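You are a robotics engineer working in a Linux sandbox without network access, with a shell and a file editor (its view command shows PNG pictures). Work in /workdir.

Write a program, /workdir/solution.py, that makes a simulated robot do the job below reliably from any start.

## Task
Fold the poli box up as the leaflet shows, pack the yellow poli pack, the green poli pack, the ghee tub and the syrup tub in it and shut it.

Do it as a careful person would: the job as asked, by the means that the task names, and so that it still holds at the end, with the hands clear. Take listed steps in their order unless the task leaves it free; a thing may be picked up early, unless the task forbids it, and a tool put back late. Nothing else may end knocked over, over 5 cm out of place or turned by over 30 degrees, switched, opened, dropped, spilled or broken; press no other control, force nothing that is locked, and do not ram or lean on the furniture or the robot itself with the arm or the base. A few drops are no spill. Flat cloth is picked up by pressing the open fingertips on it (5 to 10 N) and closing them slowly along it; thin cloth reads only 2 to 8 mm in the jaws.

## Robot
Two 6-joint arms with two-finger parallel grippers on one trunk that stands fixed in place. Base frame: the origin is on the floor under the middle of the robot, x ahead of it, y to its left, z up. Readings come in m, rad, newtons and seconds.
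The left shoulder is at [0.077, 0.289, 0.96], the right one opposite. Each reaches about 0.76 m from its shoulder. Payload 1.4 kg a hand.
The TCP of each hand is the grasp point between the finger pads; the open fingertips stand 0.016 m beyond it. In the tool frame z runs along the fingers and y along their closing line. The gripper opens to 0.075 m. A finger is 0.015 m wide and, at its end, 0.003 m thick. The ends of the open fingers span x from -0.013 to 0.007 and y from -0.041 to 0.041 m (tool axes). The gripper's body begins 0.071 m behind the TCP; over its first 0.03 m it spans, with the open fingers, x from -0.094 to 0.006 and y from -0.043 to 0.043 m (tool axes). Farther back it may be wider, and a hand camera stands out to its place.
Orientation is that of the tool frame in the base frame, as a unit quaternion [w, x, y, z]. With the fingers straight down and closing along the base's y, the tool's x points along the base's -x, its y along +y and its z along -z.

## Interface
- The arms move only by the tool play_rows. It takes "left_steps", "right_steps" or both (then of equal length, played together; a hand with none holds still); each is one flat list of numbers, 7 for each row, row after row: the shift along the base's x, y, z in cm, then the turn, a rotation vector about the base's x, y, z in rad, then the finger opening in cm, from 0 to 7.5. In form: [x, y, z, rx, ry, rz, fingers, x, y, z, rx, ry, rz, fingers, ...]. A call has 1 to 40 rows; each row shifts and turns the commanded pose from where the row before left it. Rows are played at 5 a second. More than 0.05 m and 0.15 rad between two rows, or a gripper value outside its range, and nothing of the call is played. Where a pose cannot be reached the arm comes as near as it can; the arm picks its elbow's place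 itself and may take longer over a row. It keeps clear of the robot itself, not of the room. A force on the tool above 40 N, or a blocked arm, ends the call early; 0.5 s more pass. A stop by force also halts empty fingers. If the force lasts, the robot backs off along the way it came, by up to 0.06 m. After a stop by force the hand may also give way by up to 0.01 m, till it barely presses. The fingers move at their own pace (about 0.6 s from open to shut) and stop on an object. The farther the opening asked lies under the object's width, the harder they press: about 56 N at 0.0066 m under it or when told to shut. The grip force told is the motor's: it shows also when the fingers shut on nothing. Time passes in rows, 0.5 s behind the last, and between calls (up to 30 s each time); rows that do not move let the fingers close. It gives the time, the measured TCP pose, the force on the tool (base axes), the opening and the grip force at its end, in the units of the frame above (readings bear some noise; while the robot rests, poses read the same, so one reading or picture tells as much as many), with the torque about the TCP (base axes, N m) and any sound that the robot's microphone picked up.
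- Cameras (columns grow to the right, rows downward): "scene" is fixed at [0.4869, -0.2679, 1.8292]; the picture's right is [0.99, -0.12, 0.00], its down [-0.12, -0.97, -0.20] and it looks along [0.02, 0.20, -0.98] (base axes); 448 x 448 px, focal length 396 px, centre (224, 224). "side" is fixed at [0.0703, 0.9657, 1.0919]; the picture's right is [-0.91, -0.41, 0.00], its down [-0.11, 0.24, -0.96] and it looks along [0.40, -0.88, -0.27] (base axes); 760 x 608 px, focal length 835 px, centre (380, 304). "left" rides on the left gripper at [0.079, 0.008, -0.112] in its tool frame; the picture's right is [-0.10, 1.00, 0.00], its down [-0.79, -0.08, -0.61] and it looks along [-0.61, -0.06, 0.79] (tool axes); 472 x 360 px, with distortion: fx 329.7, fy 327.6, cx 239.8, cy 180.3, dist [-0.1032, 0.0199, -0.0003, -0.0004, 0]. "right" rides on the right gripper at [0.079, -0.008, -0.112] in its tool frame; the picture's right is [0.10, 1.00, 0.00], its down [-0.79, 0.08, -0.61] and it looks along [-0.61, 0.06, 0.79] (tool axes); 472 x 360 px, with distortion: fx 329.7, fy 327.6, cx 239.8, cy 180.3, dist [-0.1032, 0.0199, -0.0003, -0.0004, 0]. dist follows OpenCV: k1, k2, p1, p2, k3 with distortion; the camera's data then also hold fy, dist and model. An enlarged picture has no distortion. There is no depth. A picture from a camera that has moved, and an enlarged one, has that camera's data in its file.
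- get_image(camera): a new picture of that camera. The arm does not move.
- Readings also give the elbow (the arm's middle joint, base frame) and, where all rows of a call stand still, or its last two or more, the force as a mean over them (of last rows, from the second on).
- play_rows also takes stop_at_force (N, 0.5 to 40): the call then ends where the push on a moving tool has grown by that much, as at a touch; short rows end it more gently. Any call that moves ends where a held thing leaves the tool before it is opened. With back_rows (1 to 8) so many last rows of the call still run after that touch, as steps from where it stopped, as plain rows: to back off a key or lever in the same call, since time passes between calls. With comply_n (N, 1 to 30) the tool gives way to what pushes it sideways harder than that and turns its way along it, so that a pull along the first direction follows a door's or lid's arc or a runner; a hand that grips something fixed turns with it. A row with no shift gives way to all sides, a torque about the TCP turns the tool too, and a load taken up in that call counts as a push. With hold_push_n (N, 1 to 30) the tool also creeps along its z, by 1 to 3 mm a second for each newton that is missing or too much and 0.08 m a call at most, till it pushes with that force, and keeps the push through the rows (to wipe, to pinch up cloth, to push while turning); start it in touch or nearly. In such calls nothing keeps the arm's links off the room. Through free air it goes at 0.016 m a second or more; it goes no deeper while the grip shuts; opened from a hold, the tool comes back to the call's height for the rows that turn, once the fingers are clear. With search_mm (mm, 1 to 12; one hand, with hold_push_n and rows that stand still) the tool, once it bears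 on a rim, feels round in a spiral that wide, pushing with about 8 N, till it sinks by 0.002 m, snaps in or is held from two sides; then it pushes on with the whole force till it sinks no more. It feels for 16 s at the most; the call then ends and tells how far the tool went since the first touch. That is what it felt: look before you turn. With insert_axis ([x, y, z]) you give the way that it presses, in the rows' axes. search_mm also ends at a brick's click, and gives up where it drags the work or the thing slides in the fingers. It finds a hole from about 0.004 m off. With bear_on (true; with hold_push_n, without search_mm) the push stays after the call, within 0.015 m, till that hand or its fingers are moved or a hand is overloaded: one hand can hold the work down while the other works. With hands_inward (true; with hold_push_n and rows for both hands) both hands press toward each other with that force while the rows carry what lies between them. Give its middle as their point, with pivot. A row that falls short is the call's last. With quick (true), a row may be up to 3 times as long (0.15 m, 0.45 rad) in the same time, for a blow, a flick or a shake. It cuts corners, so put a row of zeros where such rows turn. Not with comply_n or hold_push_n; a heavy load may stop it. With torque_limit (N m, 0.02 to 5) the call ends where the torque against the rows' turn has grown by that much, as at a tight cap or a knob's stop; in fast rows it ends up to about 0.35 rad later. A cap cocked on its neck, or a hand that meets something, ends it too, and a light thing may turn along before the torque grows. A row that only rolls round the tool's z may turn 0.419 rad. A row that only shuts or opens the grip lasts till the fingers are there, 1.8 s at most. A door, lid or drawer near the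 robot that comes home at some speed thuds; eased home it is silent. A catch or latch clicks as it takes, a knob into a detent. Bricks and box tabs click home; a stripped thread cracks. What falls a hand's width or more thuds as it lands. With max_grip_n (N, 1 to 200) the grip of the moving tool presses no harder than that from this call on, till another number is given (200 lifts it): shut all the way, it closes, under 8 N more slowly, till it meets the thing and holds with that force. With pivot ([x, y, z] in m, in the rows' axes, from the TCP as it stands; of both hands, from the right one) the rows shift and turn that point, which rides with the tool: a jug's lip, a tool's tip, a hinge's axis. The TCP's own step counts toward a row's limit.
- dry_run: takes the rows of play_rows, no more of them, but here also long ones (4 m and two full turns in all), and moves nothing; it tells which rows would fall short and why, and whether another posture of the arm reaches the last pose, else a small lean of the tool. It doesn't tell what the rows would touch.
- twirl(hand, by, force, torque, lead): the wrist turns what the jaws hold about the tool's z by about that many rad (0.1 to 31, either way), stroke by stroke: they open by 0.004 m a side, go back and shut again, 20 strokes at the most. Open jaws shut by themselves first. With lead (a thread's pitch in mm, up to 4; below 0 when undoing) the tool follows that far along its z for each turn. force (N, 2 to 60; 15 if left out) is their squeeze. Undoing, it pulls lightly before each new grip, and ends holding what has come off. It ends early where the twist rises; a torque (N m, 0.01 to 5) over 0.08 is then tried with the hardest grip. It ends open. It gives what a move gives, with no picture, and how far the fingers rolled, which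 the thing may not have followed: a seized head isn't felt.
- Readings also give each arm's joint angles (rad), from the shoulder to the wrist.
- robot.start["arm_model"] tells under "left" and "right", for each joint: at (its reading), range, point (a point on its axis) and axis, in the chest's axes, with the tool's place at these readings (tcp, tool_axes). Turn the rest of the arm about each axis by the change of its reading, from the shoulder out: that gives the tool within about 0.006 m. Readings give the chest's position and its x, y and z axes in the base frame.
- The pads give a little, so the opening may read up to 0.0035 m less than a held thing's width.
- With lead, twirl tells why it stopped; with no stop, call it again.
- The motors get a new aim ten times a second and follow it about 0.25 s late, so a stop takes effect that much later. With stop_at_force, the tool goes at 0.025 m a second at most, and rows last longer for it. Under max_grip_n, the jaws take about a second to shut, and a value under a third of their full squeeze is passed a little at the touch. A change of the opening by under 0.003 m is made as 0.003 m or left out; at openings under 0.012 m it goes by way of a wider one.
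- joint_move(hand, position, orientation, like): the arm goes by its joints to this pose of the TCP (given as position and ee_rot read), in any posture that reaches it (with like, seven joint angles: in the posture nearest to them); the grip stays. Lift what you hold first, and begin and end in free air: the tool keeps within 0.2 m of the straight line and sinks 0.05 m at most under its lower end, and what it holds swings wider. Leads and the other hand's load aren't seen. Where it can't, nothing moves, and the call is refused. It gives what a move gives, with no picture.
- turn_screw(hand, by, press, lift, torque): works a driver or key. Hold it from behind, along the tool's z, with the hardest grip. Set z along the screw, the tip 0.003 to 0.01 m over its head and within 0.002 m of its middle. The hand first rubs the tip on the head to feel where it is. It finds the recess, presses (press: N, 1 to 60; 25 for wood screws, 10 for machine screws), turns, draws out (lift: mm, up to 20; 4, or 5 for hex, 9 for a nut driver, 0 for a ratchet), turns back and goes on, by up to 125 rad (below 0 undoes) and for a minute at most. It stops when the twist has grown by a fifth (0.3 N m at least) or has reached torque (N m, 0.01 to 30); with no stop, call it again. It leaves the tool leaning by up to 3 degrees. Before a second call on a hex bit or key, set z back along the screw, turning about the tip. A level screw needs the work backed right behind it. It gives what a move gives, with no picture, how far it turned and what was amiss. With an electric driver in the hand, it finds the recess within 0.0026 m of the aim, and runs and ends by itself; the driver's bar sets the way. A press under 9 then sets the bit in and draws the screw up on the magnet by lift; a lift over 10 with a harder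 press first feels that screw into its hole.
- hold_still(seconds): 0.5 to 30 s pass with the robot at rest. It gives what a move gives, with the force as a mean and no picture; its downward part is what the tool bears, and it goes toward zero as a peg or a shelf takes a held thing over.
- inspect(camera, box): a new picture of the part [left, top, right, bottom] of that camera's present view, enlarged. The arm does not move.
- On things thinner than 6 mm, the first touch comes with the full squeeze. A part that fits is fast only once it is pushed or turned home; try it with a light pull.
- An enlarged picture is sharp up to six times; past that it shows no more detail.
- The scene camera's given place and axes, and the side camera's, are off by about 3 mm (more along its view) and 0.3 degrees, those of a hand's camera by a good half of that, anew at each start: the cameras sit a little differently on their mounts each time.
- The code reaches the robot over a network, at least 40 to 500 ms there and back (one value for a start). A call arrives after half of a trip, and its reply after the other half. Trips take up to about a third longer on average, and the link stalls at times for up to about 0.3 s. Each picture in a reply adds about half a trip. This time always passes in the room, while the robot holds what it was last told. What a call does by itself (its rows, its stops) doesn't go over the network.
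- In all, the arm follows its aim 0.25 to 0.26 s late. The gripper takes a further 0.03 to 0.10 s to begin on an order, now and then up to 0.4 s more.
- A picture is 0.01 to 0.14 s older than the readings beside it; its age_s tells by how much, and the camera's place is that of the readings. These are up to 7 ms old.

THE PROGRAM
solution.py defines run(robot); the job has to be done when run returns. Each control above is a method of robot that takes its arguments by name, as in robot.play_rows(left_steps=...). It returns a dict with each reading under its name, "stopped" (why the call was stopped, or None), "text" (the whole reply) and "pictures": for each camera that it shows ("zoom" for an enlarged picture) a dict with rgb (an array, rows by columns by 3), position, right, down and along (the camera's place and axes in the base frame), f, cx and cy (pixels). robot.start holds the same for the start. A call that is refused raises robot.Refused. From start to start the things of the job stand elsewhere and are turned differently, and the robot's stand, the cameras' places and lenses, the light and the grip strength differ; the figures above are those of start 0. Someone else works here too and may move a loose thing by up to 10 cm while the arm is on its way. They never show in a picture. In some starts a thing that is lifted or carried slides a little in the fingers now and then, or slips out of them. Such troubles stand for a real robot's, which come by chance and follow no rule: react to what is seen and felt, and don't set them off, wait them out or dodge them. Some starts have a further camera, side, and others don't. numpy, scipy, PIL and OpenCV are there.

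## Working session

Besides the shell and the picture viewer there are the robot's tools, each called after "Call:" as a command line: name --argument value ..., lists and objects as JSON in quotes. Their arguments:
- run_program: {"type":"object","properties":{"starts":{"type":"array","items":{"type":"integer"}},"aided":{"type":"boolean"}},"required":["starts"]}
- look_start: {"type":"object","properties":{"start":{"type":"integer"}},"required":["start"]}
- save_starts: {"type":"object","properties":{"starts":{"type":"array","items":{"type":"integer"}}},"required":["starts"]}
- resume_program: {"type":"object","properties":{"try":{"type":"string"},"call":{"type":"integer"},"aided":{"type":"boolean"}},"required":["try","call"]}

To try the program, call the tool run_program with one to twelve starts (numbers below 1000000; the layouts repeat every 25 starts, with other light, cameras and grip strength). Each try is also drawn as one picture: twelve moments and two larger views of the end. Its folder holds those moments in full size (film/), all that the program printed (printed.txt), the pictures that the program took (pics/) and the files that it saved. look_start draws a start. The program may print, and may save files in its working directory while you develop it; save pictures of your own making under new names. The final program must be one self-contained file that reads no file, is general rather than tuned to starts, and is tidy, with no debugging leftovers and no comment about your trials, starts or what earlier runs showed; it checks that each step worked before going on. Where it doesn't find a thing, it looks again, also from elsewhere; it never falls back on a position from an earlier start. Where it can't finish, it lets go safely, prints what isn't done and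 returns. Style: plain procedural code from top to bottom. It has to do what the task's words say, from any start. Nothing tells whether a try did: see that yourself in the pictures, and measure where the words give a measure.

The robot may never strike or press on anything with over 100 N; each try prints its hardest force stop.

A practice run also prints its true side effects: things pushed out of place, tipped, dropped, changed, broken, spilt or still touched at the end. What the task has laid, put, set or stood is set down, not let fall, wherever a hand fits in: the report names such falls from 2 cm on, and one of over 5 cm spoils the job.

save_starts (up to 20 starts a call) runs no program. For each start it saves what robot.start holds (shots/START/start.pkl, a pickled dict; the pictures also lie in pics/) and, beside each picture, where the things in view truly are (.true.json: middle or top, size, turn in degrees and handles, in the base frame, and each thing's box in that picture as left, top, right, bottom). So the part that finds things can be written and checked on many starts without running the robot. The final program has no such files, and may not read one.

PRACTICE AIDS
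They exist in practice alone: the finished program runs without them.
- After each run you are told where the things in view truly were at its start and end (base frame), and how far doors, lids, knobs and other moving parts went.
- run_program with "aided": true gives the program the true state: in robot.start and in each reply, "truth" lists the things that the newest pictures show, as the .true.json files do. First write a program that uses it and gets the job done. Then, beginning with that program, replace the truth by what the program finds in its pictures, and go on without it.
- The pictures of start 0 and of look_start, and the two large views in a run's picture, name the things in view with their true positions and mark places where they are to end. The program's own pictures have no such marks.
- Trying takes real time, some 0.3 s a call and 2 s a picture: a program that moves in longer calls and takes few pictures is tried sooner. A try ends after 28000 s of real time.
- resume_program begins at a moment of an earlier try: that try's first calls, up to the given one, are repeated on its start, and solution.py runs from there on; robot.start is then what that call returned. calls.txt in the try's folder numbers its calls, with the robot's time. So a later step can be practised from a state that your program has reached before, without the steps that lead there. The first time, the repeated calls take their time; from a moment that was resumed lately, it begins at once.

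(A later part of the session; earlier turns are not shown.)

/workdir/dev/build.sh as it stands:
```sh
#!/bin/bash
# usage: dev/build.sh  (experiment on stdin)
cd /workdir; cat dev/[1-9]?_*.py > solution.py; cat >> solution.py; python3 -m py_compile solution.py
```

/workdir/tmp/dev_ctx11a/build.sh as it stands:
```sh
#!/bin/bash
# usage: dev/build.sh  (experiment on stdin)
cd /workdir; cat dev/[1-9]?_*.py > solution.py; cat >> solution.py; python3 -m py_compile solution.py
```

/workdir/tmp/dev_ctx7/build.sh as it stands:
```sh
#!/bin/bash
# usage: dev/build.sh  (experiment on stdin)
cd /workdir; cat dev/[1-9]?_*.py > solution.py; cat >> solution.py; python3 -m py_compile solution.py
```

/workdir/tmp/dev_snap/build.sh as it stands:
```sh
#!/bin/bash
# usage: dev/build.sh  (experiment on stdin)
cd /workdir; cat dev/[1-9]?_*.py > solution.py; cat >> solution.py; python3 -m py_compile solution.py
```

```bash
cd /workdir && sed -n '80,200p' dev/90_dbg.py; cat tmp/L; cat dev/44_track.py
```

```text
def _(f, name, path): print('  slide', name, bx(S[name]), '->', None if path is None else bx(path[-1])); f(name, path)
@wrap('pack_one')
def _(f, name, pick, place): print('pack', name, desc(pick), desc(place), pick[3], place[3]); f(name, pick, place)
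for _k, _f in list(STEPS.items()):
    def _g(_f=_f, _k=_k): print('==', _k); globals()[_f.__name__](); save('stage ' + _k)
    STEPS[_k] = _g
_run = run
@wrap('move')
def _(f, hand, *a, **k):
    if DBG['keep'] and sys._getframe(2).f_code.co_name == 'drag' and len(a) > 2 and a[0][3].any():
        f(hand, *a[:-2], **k); print('      drag', lag(hand)); a = a[-2:]
    f(hand, *a, **k)
@wrap('work')
def _(f, hand, *a): f(hand, *a); print('      work', lag(hand)) if 'sent' in S and DBG['keep'] else 0
def run(robot):
    sys.stdout = open('log.txt', 'w', buffering=1)
    try: _run(Counter(robot))
    except Exception: traceback.print_exc(file=sys.stdout)
    print('END', S['robot'].n, 'real %.0f' % (time.time() - DBG['t0']), ang())
def resume(robot, path, first, last=None):
    sys.stdout = open('log.txt', 'w', buffering=1)
    load(robot, path); names = list(STEPS)
    try:
        for k in names[first:last]: STEPS[k]()
        if last is None: let_go(); tray_home()
    except Exception: traceback.print_exc(file=sys.stdout)
    print('END', S['robot'].n, ang())
#!/bin/bash
# compact log
sed -E "s/'stops so far[^']*'(, )?//" "$1" | grep -v '\[\]$' | grep -v '^@.* done' | grep -v '^[01]\.[0-9][0-9] ' | sed -E 's/ \(the readings are from.*//; s/_\/g\///g; s/ cpu [0-4]$//; s/ +/ /g' | cut -c1-${W:-170}


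# ---------------------------------------------------------------- following the box, the tray and the goods

SWEEPS = {"back wall": (0, 93, 1.2), "lid": (-6, 99, 1.5), "lid flap": (-27, 100, 3), **dict.fromkeys(FRONT, (0, 97, 3))}


def tints(cam, blur=0.8):
    """The logarithms of a picture's red, green and blue, less those of the card; what is hidden has none."""
    rgb = ndimage.gaussian_filter(cam["rgb"].astype(np.float32), (blur, blur, 0))
    rgb[cam["hidden"]] = np.nan
    return np.moveaxis(np.log((rgb + 8) / (np.float32(S["paper"][cam.get("hand", "scene")]) + 8)), -1, 0)


def fluting(cam):
    """How much (0 to 1) each pixel looks like an edge that is cut across the flutes: it is dotted, and changes every way."""
    grey = np.log(cam["rgb"][..., :2].mean(-1, dtype=np.float32) / np.float32(S["paper"][cam.get("hand", "scene")][1]) + 0.12)
    size = max(1.0, 1.3 * MM * cam["f"] / np.linalg.norm(cam["position"] - S["box"][:3]))
    gx, gy = (ndimage.gaussian_filter(grey, 0.6 * size, order) * size for order in ((0, 1), (1, 0)))
    xx, yy, xy = (ndimage.gaussian_filter(g, 1.3 * size) for g in (gx * gx, gy * gy, gx * gy))
    half = np.hypot((xx - yy) / 2, xy)
    dots = np.sqrt(np.abs((xx + yy) / 2 - half)) - 0.12 * np.sqrt((xx + yy) / 2 + half)
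    dots = np.maximum(dots - ndimage.gaussian_filter(dots, 5 * size), 0)
    return dots / (dots + 0.012)


def edge_image(cam, blur):
    """Measures in which the card's edges stand out: its paleness, its hue, which shade does not change, and its fluting."""
    red, _, blue = tints(cam, blur)
    return np.dstack([np.maximum(1.6 * blue - 0.6 * red, -1.5), 2 * np.minimum(blue - red, 0), fluting(cam)])


def probe(image, cam, points):
    """A picture's values at points in the room."""
    uv = project(cam, points).astype(np.float32).reshape(-1, points.shape[-2], 2)
    return cv2.remap(image, uv, None, cv2.INTER_LINEAR, borderValue=[np.nan] * 4).reshape(points.shape[:-1] + image.shape[2:])


def search(score, pose, reach, spin, size):
    """The pose within a reach (m) and a spin (degrees) that scores best, and its score. The thing is so many m across."""
    for step in (0.004, 0.002, 0.001, 0.0005):
        n, m = int(reach / step), int(np.radians(spin) * size / step / 2)
        poses = pose + np.mgrid[-n:n + 1, -n:n + 1, 0:1, -m:m + 1].reshape(4, -1).T * [step, step, 0, 2 * step / size]
        scores = np.concatenate([score(part) for part in np.array_split(poses, len(poses) // 2000 + 1)])
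        pose, reach, spin = poses[scores.argmax()], 1.1 * step, np.degrees(2.2 * step / size) * (spin > 0)
    return pose, scores.max()


def screened(points, eye, solids):
    """Whether solids stand between points and an eye."""
    hidden, rays = np.zeros(len(points), bool), eye - points
    for A, b in solids:
        room, rate = b - points @ A.T, rays @ A.T + 1e-12
        first, last = np.where(rate < 0, room / rate, 0.005).max(1), np.where(rate > 0, room / rate, 1).min(1)
        hidden |= np.maximum(first, 0.005) < last
    return hidden


def box_edges():
    """Points on the panels' outlines and their normals, and the numbers of their panels and of those beyond (-1: none)."""
    edges = []
    for own, (name, (parent, _, _, outline)) in enumerate(PANELS.items()):
        points, normals = along_outline(outline, 4)
        beyond = np.full(len(points), -1)
        for k, (neighbour, (its_parent, _, _, its_outline)) in enumerate(PANELS.items()):
            if neighbour == parent or its_parent == name:
                beyond[within(its_outline, points + normals)] = k
        edges.append((np.c_[points, 0 * beyond + CARD / 2], np.c_[normals, 0 * beyond], 0 * beyond + own, beyond))
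    return [np.concatenate(column) for column in zip(*edges)]


def edge_frames(angles):
    """The edge points in the box frame, the ways out of their panels, and the normals of their inner faces and of those beyond."""
    (points, normals, own, beyond), (R, t) = S["edges"], map(np.array, zip(*panel_frames(angles).values()))
    return (R[own] @ points[..., None])[..., 0] + t[own], (R[own] @ normals[..., None])[..., 0], R[own, :, 2], R[beyond, :, 2]


def wall_closed(angles):
    return sum(angles[name] for name in FRONT) > 245


def edge_probes(angles, cam, width):
    """Which edge points show, the way across them in the picture, for each two pale points and a dark one, and which are fluted.

    A cut edge that faces the camera is a dark line. A face is paler than the room beyond it, and than a face that looks up less.
    """
    points, out, face, next_face = edge_frames(angles)
    view = to_box(cam["position"]) - points
    view /= np.linalg.norm(view, axis=1)[:, None]
    across = cross(cross(face, out), view)
    across *= (np.sign((across * out).sum(1)) / np.linalg.norm(across, axis=1))[:, None]
    cut, facing_eye = S["edges"][3] < 0, (face * view).sum(1)
    up = np.sign(facing_eye) * face[:, 2] > 0.3
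    ridge = ~cut & (facing_eye < 0) & ((face * next_face).sum(1) < 0.85) & (up | ((next_face * view).sum(1) > 0))
    dark = cut & ((out * view).sum(1) > 0.45)
    pale = ~dark & (np.abs(facing_eye) > 0.2) & (cut | ridge) & (up | (points[:, 2] > 60))
    points = points + (face * np.sign(facing_eye)[:, None] + out * ridge[:, None]) * (pale * CARD / 2)[:, None]
    buried = np.isin(S["edges"][2], [list(PANELS).index(name) for name in EARS[:2]]) & wall_closed(angles)
    frames, shown = panel_frames(angles), np.flatnonzero((dark | pale) & ~buried)
    solids = [SHELF, *S["room"].values(), *others(None), *(slab(name, frames) for name in PANELS)]
    shown = shown[~screened(to_world(points[shown]), cam["position"], solids)]
    offsets = np.where(dark[shown, None], [-1.5 - width, 1.5 + width, 0], [-width, -width, width])
    fluted = dark & (np.abs(S["edges"][1][:, 0]) > 0.8) & ((out * view).sum(1) > 0.7)
    return shown, across[shown], points[shown] + offsets.T[..., None] * across[shown], fluted[shown]


def contrast(image, cam, probes, fluted):
    """How clearly (0 to 1) edges show at probes; less than 0 where there is none, and 0 where they are hidden."""
    values = probe(image, cam, probes)
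    one, two, dark = np.moveaxis(values + np.roll(values, 1, -2), -3, 0) / 2  # neighbours even out the flutes
    step = np.maximum((one + two) / 2 - dark, 0)[..., :2].sum(-1) / 1.5
    step /= step + 0.15
    return np.nan_to_num(np.where(fluted, 0.3 * step + 1.3 * dark[..., 2] - 0.45, step - 0.25))


def agreement(image, cam, angles, width):
    """How well the box's edges agree with a picture, point by point; edges that fall together count once."""
    _, _, probes, fluted = edge_probes(angles, cam, width)
    middles = to_world(probes.mean(0))
    seen = project(cam, middles) * np.linalg.norm(cam["position"] - S["box"][:3]) / cam["f"] / MM
    return contrast(image, cam, to_world(probes), fluted) / np.exp(-squares(seen, seen) / 9).sum(1)


def fit_box(cam, image, doubts):
    """Adjust the box's pose and the angles that are in doubt till its edges fall on those in a picture."""
    names, prior = list(doubts), np.diag(np.array([50, 50, 20, *doubts.values()]) ** -2.0)
    total = np.zeros(len(prior))
    for width in (5, 4, 3, 2):
        shown, across, probes, fluted = edge_probes(S["angles"], cam, 1.2)
        offsets = np.arange(-width, width + 0.1, 0.4)
        scores = contrast(image, cam, to_world(probes + offsets[:, None, None, None] * across), fluted)
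        peak, points = scores.argmax(0), edge_frames(S["angles"])[0][shown]
        found = (scores.max(0) > 0.12) & (peak > 0) & (peak < len(offsets) - 1)
        shifts = [EX, EY, np.cross(EZ, points) * np.radians(1)]
        shifts += [edge_frames({**S["angles"], name: S["angles"][name] + 1})[0][shown] - points for name in names]
        J, step = np.stack([(shift * across).sum(1) for shift in shifts], 1), np.zeros(len(prior))
        for _ in range(5):
            weight = 0.3 * found / (1 + ((offsets[peak] - J @ step) / (width / 3)) ** 2)
            step = np.linalg.solve(J.T @ (J * weight[:, None]) + prior, J.T @ (weight * offsets[peak]) - prior @ total)
        total += step
        S["box"] = np.r_[to_world([*step[:2], 0]), S["box"][3] + np.radians(step[2])]
        S["angles"].update({name: S["angles"][name] + change for name, change in zip(names, step[3:])})
    scores = agreement(image, cam, S["angles"], 1.2)
    return (scores > 0.06).sum() / max(80, (scores != 0).sum())


def borne_by(names):
    """These panels and all that hang on them."""
    names = list(names)
    for name, panel in PANELS.items():
        if panel[0] in names and name not in names:
            names.append(name)
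    return names


def track_box(cam, expected, reach, spin):
    """Find the box near where it was, and the angles of the panels that were to change. Tells what share of its edges shows."""
    sharp, soft = edge_image(cam, 0.7), edge_image(cam, 1.3)
    before, loose = dict(S["angles"]), borne_by(expected)

    def fit(angles):
        return 1.35 * agreement(soft, cam, angles, 2.0).sum()

    def find_pose(reach, spin, skip):
        shown, _, probes, fluted = edge_probes(S["angles"], cam, 2.5)
        kept = np.flatnonzero(~np.isin(np.array(list(PANELS))[S["edges"][2][shown]], skip))
        kept = kept[np.arange(len(kept)) % max(4, len(kept) // 40) < 4]

        def score(poses):
            return contrast(soft, cam, placed(probes[:, kept].reshape(-1, 3), poses).reshape(len(poses), 3, -1, 3), fluted[kept]).sum(1)

        if len(kept) > 20:
            S["box"] = search(score, S["box"], reach, spin, 0.35)[0]

    def choices(name):
        low, high, step = SWEEPS.get(name, (-78 * (name in EARS), 112, 3))
        return [{}] + [{name: a} for a in np.arange(low, high, step) if name in expected or abs(a - S["angles"][name]) < 14]

    def settle(states):
        S["angles"] = max(({**S["angles"], **state} for state in states), key=lambda angles: fit(angles) - sum(
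            abs(a - S["angles"][name]) / (30 if name in expected else 5) for name, a in angles.items()))

    S["angles"].update(expected)
    find_pose(reach, spin, loose)
    settle({k: before[k] + (v - before[k]) * s for k, v in expected.items()} for s in np.linspace(1, 0, 25))
    if "lid flap" in expected:
        settle({**a, **b} for a in choices("back wall") for b in choices("lid flap") if abs(a.get("back wall", 0) - S["angles"]["back wall"]) < 14)
    raised = [name for name in PANELS if name in expected or abs(before[name]) > 10]
    for names in (raised, expected):
        for name in names:
            settle(choices(name))
    find_pose(0.008, 2, [])
    locked = dict.fromkeys([*FRONT, *EARS[:2]], 90.0) if wall_closed(S["angles"]) else {}
    S["angles"].update(locked)
    return fit_box(cam, sharp, {name: 10 if name in expected else 3 for name in raised if name not in locked})


def hue_of(name, cam):
    """How much (0 to 1) each pixel has the colour of the tray or of one of the goods."""
    r, g, b = tints(cam)
    hue = {"tray": (g - r - 0.05) / 0.3, "yellow poli pack": (np.minimum(r, g) - b - 0.45) / 0.5,
           "green poli pack": (g - np.maximum(r, b) - 0.05) / 0.35, "ghee tub": (r + b - 2 * g + 0.1 + np.minimum(r - g, 0)) / 0.7,
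           "syrup tub": (b - g - np.maximum(r - g, 0) - 0.05) / 0.4}[name]
    return np.clip(hue, 0, 1), b


def locate(name, cam, pose, reach, spin):
    """The pose of the tray or of one of the goods, and how well (0 to 1) it shows there."""
    hue, blue = hue_of(name, cam)
    half = TRAY if name == "tray" else GOODS[name][0]
    if half is TUB:
        normals = np.array([turn(EZ, a)[:2, 0] for a in range(0, 360, 12)])
        points = normals * half[0]
    else:
        corners = np.array([(1, 1), (-1, 1), (-1, -1), (1, -1)]) * (half[:2] - LABEL * (half is PACK))
        points, normals = along_outline(corners, half[0] / 7)
    beyond = (normals @ in_frame(pose, cam["position"])[:2] < 0) | (half is PACK)
    rings = np.vstack([np.c_[points + normals * off, np.where(beyond, 2 * half[2], 3)] for off in (-2.2, 2.2)])

    def score(poses):
        world = placed(rings, poses).reshape(len(poses), 2, -1, 3)
        inner, outer = np.moveaxis(probe(hue, cam, world), 1, 0)
        if half is PACK:  # a white label in a coloured border
            step = np.clip(-np.diff(probe(blue, cam, world), axis=1)[:, 0] / 1.2, -0.2, 1)
            gain = step * (0.15 + 0.85 * outer)
        else:
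            gain = inner - outer
        return np.nansum(gain, 1) / np.maximum(np.isfinite(gain).sum(1), 0.6 * len(points))

    return search(score, pose, reach, spin * (half is not TUB), 2 * half[0] * MM)


def surroundings(name, margin, expected={}):
    """Points that enclose a thing, with a margin (m)."""
    if name == "box":
        points = to_world(swept([{}, expected]))
    else:
        points = footprint(place_of(name), TRAY if name == "tray" else GOODS[name][0])
    return np.vstack([points + (x, y, 0) for x in (-margin, margin) for y in (-margin, margin)])


def place_of(name):
    return S["goods"][name] if name in GOODS else S[name]


def views(name, expected):
    """Pictures to look for a thing in, each with the reach and spin of the search: first close, then wide, then from the hands."""
    yield corrected(scene_picture(surroundings(name, 0.02, expected))), 0.028, 10
    yield corrected(scene_picture(surroundings(name, 0.13, expected))), 0.14, 90 if name in GOODS else 36
    for hand in HANDS:
        for pose in viewpoints(hand, place_of(name), (0.27, 0.4), 2, 0.3):
            travel(hand, pose, 130)
            cam = corrected(hand_picture(hand))
            park(hand)
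            yield cam, 0.12, 90 if name in GOODS else 36


def measure(name, cam, reach, spin, expected={}):
    """Take note of where a picture shows a thing. Tells whether it does."""
    start, angles = place_of(name), dict(S["angles"])
    if name == "box":
        quality = track_box(cam, expected, reach, spin) - 0.3
        pose, S["box"] = S["box"], start
    else:
        pose, quality = locate(name, cam, start, reach, spin)
    if quality < 0.27:
        S["angles"] = angles
    elif name in GOODS:
        S["goods"][name] = pose
    else:
        shift(name, pose)
    return quality >= 0.27


def look_at(name, expected={}):
    """Measure anew where a thing is; of the box, also how the panels stand that were expected to change."""
    start, before = place_of(name), dict(S["angles"])
    for cam, reach, spin in views(name, expected):
        if measure(name, cam, reach, spin, expected):
            if reach > 0.1 or np.linalg.norm((place_of(name) - start) * WAY) > 0.024:
                found, S["angles"] = S["angles"], before
                if not measure(name, *next(views(name, expected)), expected):
                    S["angles"] = found
            return
    raise Trouble("the " + name + " is not to be seen")


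def recover(reason):
    """After a setback, get the hands clear and see whether the tray has moved."""
    print("setback:", reason)
    let_go()
    look_at("tray")


def make_sure(name):
    """With a hand over it, see that nobody has moved the box or the tray."""
    cam = corrected(scene_picture(surroundings(name, 0.02)))
    if name == "box":
        scores = agreement(edge_image(cam, 1.3), cam, S["angles"], 2.5)
        gone = (scores < 0).sum() > 30 + (scores > 0).sum()
    else:
        gone = locate(name, cam, S[name], 0.008, 2)[1] < 0.15 and locate(name, cam, S[name], 0.11, 20)[1] > 0.3
    S["alarms"] = (S["alarms"] + 1) * gone
    if S["alarms"] == 1:
        raise Setback("the " + name + " has been moved")
```

```bash
cd /workdir && cat dev/20_arm.py
```

```text
# ---------------------------------------------------------------- the arms
# A pose is (place of the TCP, tool axes, opening in mm, force and moment that the tool exerts), all as they truly are.

JOINTS = [0, 1, 3, 4, 5, 6]
TIP = 16.0  # mm from the TCP to the fingertips
UPPER_ARM, FOREARM, WRIST_LENGTH, ELBOW_OFFSET = 0.264, 0.2523, 0.074, 0.24
WRIST = np.array([-0.044, 0.0, -0.1663])  # where the last two axes meet, in the tool frame
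LINK_WEIGHTS = np.array([0.0, 13.7, 9.8, 4.4, 3.9, 6.9])
STIFFNESS = np.array([80.0, 80.0, 80.0, 10.0, 10.0, 10.0])
FRICTION = np.radians(0.22)  # how far a joint trails its command
LOAD_FLEX = np.radians([0, 0.01, 0.1, 0.6, 0.6, 0])  # how far a link gives beyond its motor, per N m
NO_LOAD = np.zeros(6)
# An arm's errors: joint offsets, joint flex per N m, shift and turn of the camera on the hand, tilt and shift of the foot.
AS_READ = np.zeros(23)
ARM_GUESS = np.r_[np.radians([0, -0.15, 0.2, 0, 0, 0, 0, 0.05, 0.03, 0.62, 0.9, 0]), 0, 0, 0.001, 0, 0, 0, 0, -0.012, 0, 0, 0.001]
ARM_DOUBT = np.r_[np.radians([0.45, 0.25, 0.35, 2, 1.5, 2, 1e-3, 0.02, 0.08, 0.12, 0.2, 1e-3]),
                  0.001, 0.0013, 0.0025, 0.002, 0.002, 0.002, 0.004, 0.004, 0.007, 0.003, 0.002]


def mount(hand, cal):
    """The place and axes of an arm's foot, and the sense in which its upright joints turn."""
    cal = S["cal"][hand] if cal is None else cal
    return S["feet"][hand][0] + cal[20:], rot([cal[18], cal[19], 0]), S["feet"][hand][1]


def forward(hand, q, cal=None):
    """The tool's place and axes, and the joints' points and axes, at one or many sets of joint angles."""
    foot, M, side = mount(hand, cal)
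    ahead, left, up = M.T
    yaw, lean, bend, pitch, sway, roll = np.moveaxis(q, -1, 0)[..., None]
    h, a = np.cos(yaw) * ahead + np.sin(side * yaw) * left, np.cos(yaw) * left - np.sin(side * yaw) * ahead
    pitch = lean + bend + pitch
    upper, fore, d = (np.sin(t) * h + np.cos(t) * up for t in (lean, lean + bend - ELBOW_OFFSET, pitch))
    n = np.sin(pitch) * up - np.cos(pitch) * h
    z = np.sin(sway) * d + side * np.cos(sway) * a
    y = np.sin(sway) * a - side * np.cos(sway) * d
    c, s = np.cos(roll), np.sin(side * roll)
    R = np.stack([s * y - c * n, c * y + s * n, z], -1)
    points = foot + np.cumsum(np.stack([0 * h, 0.02 * h, UPPER_ARM * upper, FOREARM * fore, WRIST_LENGTH * d, 0 * h], -2), -2)
    return points[..., 5, :] - R @ WRIST, R, points, np.stack([side * up + 0 * h, a, a, a, -side * n, side * z], -2)


def inverse(hand, p, R, cal=None):
    """Joint angles for one or many tool poses, and the room (rad) left to the joints' ends."""
    foot, M, side = mount(hand, cal)
    wrist, R = (p + R @ WRIST - foot) @ M, M.T @ R
    z, h = R[..., 2], wrist * [1, 1, 0]
    h /= np.linalg.norm(h, axis=-1, keepdims=True)
    a = cross(EZ, h)
    pitch = np.arctan2((z * h).sum(-1), z[..., 2]) % (2 * np.pi)
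    d = np.sin(pitch)[..., None] * h + np.cos(pitch)[..., None] * EZ
    v = wrist - WRIST_LENGTH * d - 0.02 * h
    span = np.linalg.norm(v, axis=-1)
    lean = np.arctan2((v * h).sum(-1), v[..., 2]) - np.arccos(
        np.clip((span ** 2 + UPPER_ARM ** 2 - FOREARM ** 2) / (2 * span * UPPER_ARM), -1, 1))
    bend = np.arccos(np.clip((span ** 2 - UPPER_ARM ** 2 - FOREARM ** 2) / (2 * UPPER_ARM * FOREARM), -1, 1))
    n = cross(d, a)
    roll = np.arctan2((R[..., 1] * n).sum(-1), -(R[..., 0] * n).sum(-1))
    q = np.stack([side * np.arctan2(h[..., 1], h[..., 0]), lean, bend + ELBOW_OFFSET, pitch - lean - bend - ELBOW_OFFSET,
                  np.pi / 2 - side * np.arcsin(np.clip((z * a).sum(-1), -1, 1)), side * roll], -1)
    return q, np.minimum(joint_room(hand, q - (S["cal"][hand] if cal is None else cal)[:6]), (UPPER_ARM + FOREARM - span) * 8)


def joint_room(hand, q):
    return np.minimum(q - S["ranges"][hand][:, 0], S["ranges"][hand][:, 1] - q).min(-1)


def jacobian(hand, q):
    p, _, points, axes = forward(hand, q)
    return np.concatenate([cross(axes, p[..., None, :] - points), axes], -1)


def joint_errors(hand, q, load=NO_LOAD, cal=None):
    """By how much the joints truly stand beyond their readings."""
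    cal = S["cal"][hand] if cal is None else cal
    p, R, points, axes = forward(hand, q, cal)
    centres = np.vstack([(points[:4] + points[1:5]) / 2, points[5] + np.outer([0.035, 0.065], R[:, 2])])
    moments = np.cumsum((centres * LINK_WEIGHTS[:, None])[::-1], 0)[::-1]
    weights = np.cumsum(LINK_WEIGHTS[::-1])[::-1]
    torques = (np.cross(moments - points * weights[:, None], -EZ) * axes).sum(1)
    return cal[:6] + cal[6:12] * torques - LOAD_FLEX * (np.c_[np.cross(axes, p - points), axes] @ load)


def joints(hand):
    return np.array(S["reply"][hand + "_joint angles"])[JOINTS]


def read_pose(hand):
    return np.array(S["reply"][hand + "_position"]), from_quat(S["reply"][hand + "_ee_rot"])


def gap(hand):
    return S["reply"][hand + "_finger_gap"] / MM


def felt(hand):
    """The force and moment that the tool exerts, from how far the joints stay behind their commands."""
    q = joints(hand)
    J = jacobian(hand, q)
    torques = STIFFNESS * (inverse(hand, *S["sent"][hand], AS_READ)[0] - q - S["lead"][hand])
    scale = np.diag([1, 1, 1, 0.05, 0.05, 0.05]) * 20
    A = J @ scale / (STIFFNESS * FRICTION)[:, None]
    return scale @ np.linalg.solve(A.T @ A + np.eye(6), A.T @ (torques / (STIFFNESS * FRICTION)))


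def true_pose(hand):
    q = joints(hand)
    return forward(hand, q + joint_errors(hand, q, felt(hand)))[:2]


def rebase(hand):
    """Take up the robot's own view that the hand is commanded to where it stands."""
    S["sent"][hand], S["lead"][hand] = read_pose(hand), np.zeros(6)
    S["aim"][hand] = (*true_pose(hand), S["aim"].get(hand, (0, 0, 75.0))[2], NO_LOAD)
    S["unsure"].add(hand)


def begin(robot):
    start = robot.start
    S.update(robot=robot, reply=start, feet={}, ranges={}, cal={"scene": np.zeros(6)}, aim={}, sent={}, lead={}, unsure=set(),
             clicks=0, alarms=0, room={}, paper={}, sights=[], angles=dict.fromkeys(PANELS, 0.0), goods={}, packed=[], quarters=(0, 1, 3))
    for hand in HANDS:
        model = start["arm_model"][hand]
        S["feet"][hand] = np.add(start["chest position"], [*model["point"][0][:2], 0]), model["axis"][0][2]
        S["ranges"][hand] = np.array(model["range"])[JOINTS]
        S["cal"][hand] = ARM_GUESS.copy()
        rebase(hand)


def between(a, b, s):
    """The pose at the fraction s of the way from a to b."""
    return a[0] + (b[0] - a[0]) * s, rot(rotvec(b[1] @ a[1].T) * s) @ a[1], a[2] + (b[2] - a[2]) * s, a[3] + (b[3] - a[3]) * s


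def line(a, b, step=35.0, rows=1):
    """Rows from pose a to pose b, at most step mm apart."""
    angle = np.linalg.norm(rotvec(b[1] @ a[1].T))
    n = int(np.ceil(max(rows, np.linalg.norm(b[0] - a[0]) / (step * MM), angle / min(0.12, step * 0.012),
                        np.linalg.norm(b[3][:3] - a[3][:3]) / 1.5)))
    return [between(a, b, (k + 1) / n) for k in range(n)]


def rows_for(hand, poses):
    """The rows that take a hand through poses, allowing for its errors, its softness and its friction."""
    (p0, R0), rows = S["sent"][hand], []
    q = inverse(hand, *S["aim"][hand][:2])[0]
    for p, R, opening, load in poses:
        before, q = q, inverse(hand, p, R)[0]
        S["lead"][hand] = np.clip(S["lead"][hand] + 2 * (q - before), -FRICTION, FRICTION)
        command = q - joint_errors(hand, q, load) + jacobian(hand, q) @ load / STIFFNESS + S["lead"][hand]
        p, R = forward(hand, np.clip(command, S["ranges"][hand][:, 0] + [0, 0, 0.3, 0, 0, 0], S["ranges"][hand][:, 1]), AS_READ)[:2]
        shift, spin = p - p0, rotvec(R @ R0.T)
        shift *= min(1.0, 0.049 / (np.linalg.norm(shift) + 1e-9))
        spin *= min(1.0, 0.148 / (np.linalg.norm(spin) + 1e-9))
        rows += [*(shift * 100), *spin, np.clip(opening / 10, 0, 7.5)]
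        p0, R0 = p0 + shift, rot(spin) @ R0
    S["sent"][hand], S["aim"][hand] = (p0, R0), poses[-1]
    return [float(v) for v in rows]


def play(paths, carrying=False, **options):
    """Move the hands through poses, one a row. A move that is cut short is a setback."""
    count, first = max(len(path) for path in paths.values()), 0
    while first < count:
        rows = range(first, min(first + 40, count))
        steps = {hand + "_steps": rows_for(hand, [path[min(k, len(path) - 1)] for k in rows]) for hand, path in paths.items()}
        reply = S["reply"] = S["robot"].play_rows(**steps, **options)
        S["clicks"] += sum(line.count("click") for line in reply["text"].splitlines() if line.startswith("heard"))
        first += len(rows)
        if reply["stopped"] or "hand out of reach" in reply["text"]:
            for hand in paths:
                rebase(hand)
            row = re.search(r"stopped in row (\d+).*left the tool", reply["text"])
            short = np.array(re.findall(r"short by ([\d.]+) m and ([\d.]+) rad", reply["text"]), float)
            if row and not carrying:
                first = rows[0] + int(row[1])
            elif reply["stopped"] or not len(short) or (short > [0.005, 0.07]).any():
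                raise Setback(reply["stopped"] or "a pose was out of reach")


def move(hand, *poses, step=35.0, rows=1, **options):
    path, last = [], S["aim"][hand]
    for pose in poses:
        path += line(last, pose, step, rows)
        last = pose
    play({hand: path}, **options)


def tool(point, axes, opening, at=(0, 0, TIP), force=(0, 0, 0), moment=(0, 0, 0)):
    """The pose that has the tool's point `at` (mm) at `point` and exerts a force there; all else in the box frame."""
    B, arm = box_axes(), axes @ np.asarray(at, float)
    load = np.r_[B @ force, B @ (cross(arm * MM, np.asarray(force)) + moment)]
    return to_world(np.asarray(point, float) - arm), B @ axes, float(opening), load


def heading(hand, p):
    v = p - S["feet"][hand][0]
    return np.degrees(np.arctan2(v[1], v[0]))


def pose_at(hand, q, opening):
    return (*forward(hand, q)[:2], opening, NO_LOAD)


def swing(hand, q0, q1, opening):
    """Rows that turn the joints evenly from q0 to q1."""
    way = np.linalg.norm(forward(hand, q0)[0] - forward(hand, q1)[0])
    n = int(np.ceil(max(way / 0.03, np.abs(q1 - q0).sum() / 0.16, np.abs(q1 - q0).max() / 0.1, 1)))
    return [pose_at(hand, q0 + (q1 - q0) * (k + 1) / n, opening) for k in range(n)]


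def raised(pose, height):
    return pose[0] + EZ * max(0.0, TABLE + height * MM - pose[0][2]), pose[1], pose[2], NO_LOAD
```

```bash
cd /workdir && dev/build.sh </dev/null && wc solution.py
```

```text
  2513  16849 122068 solution.py
```

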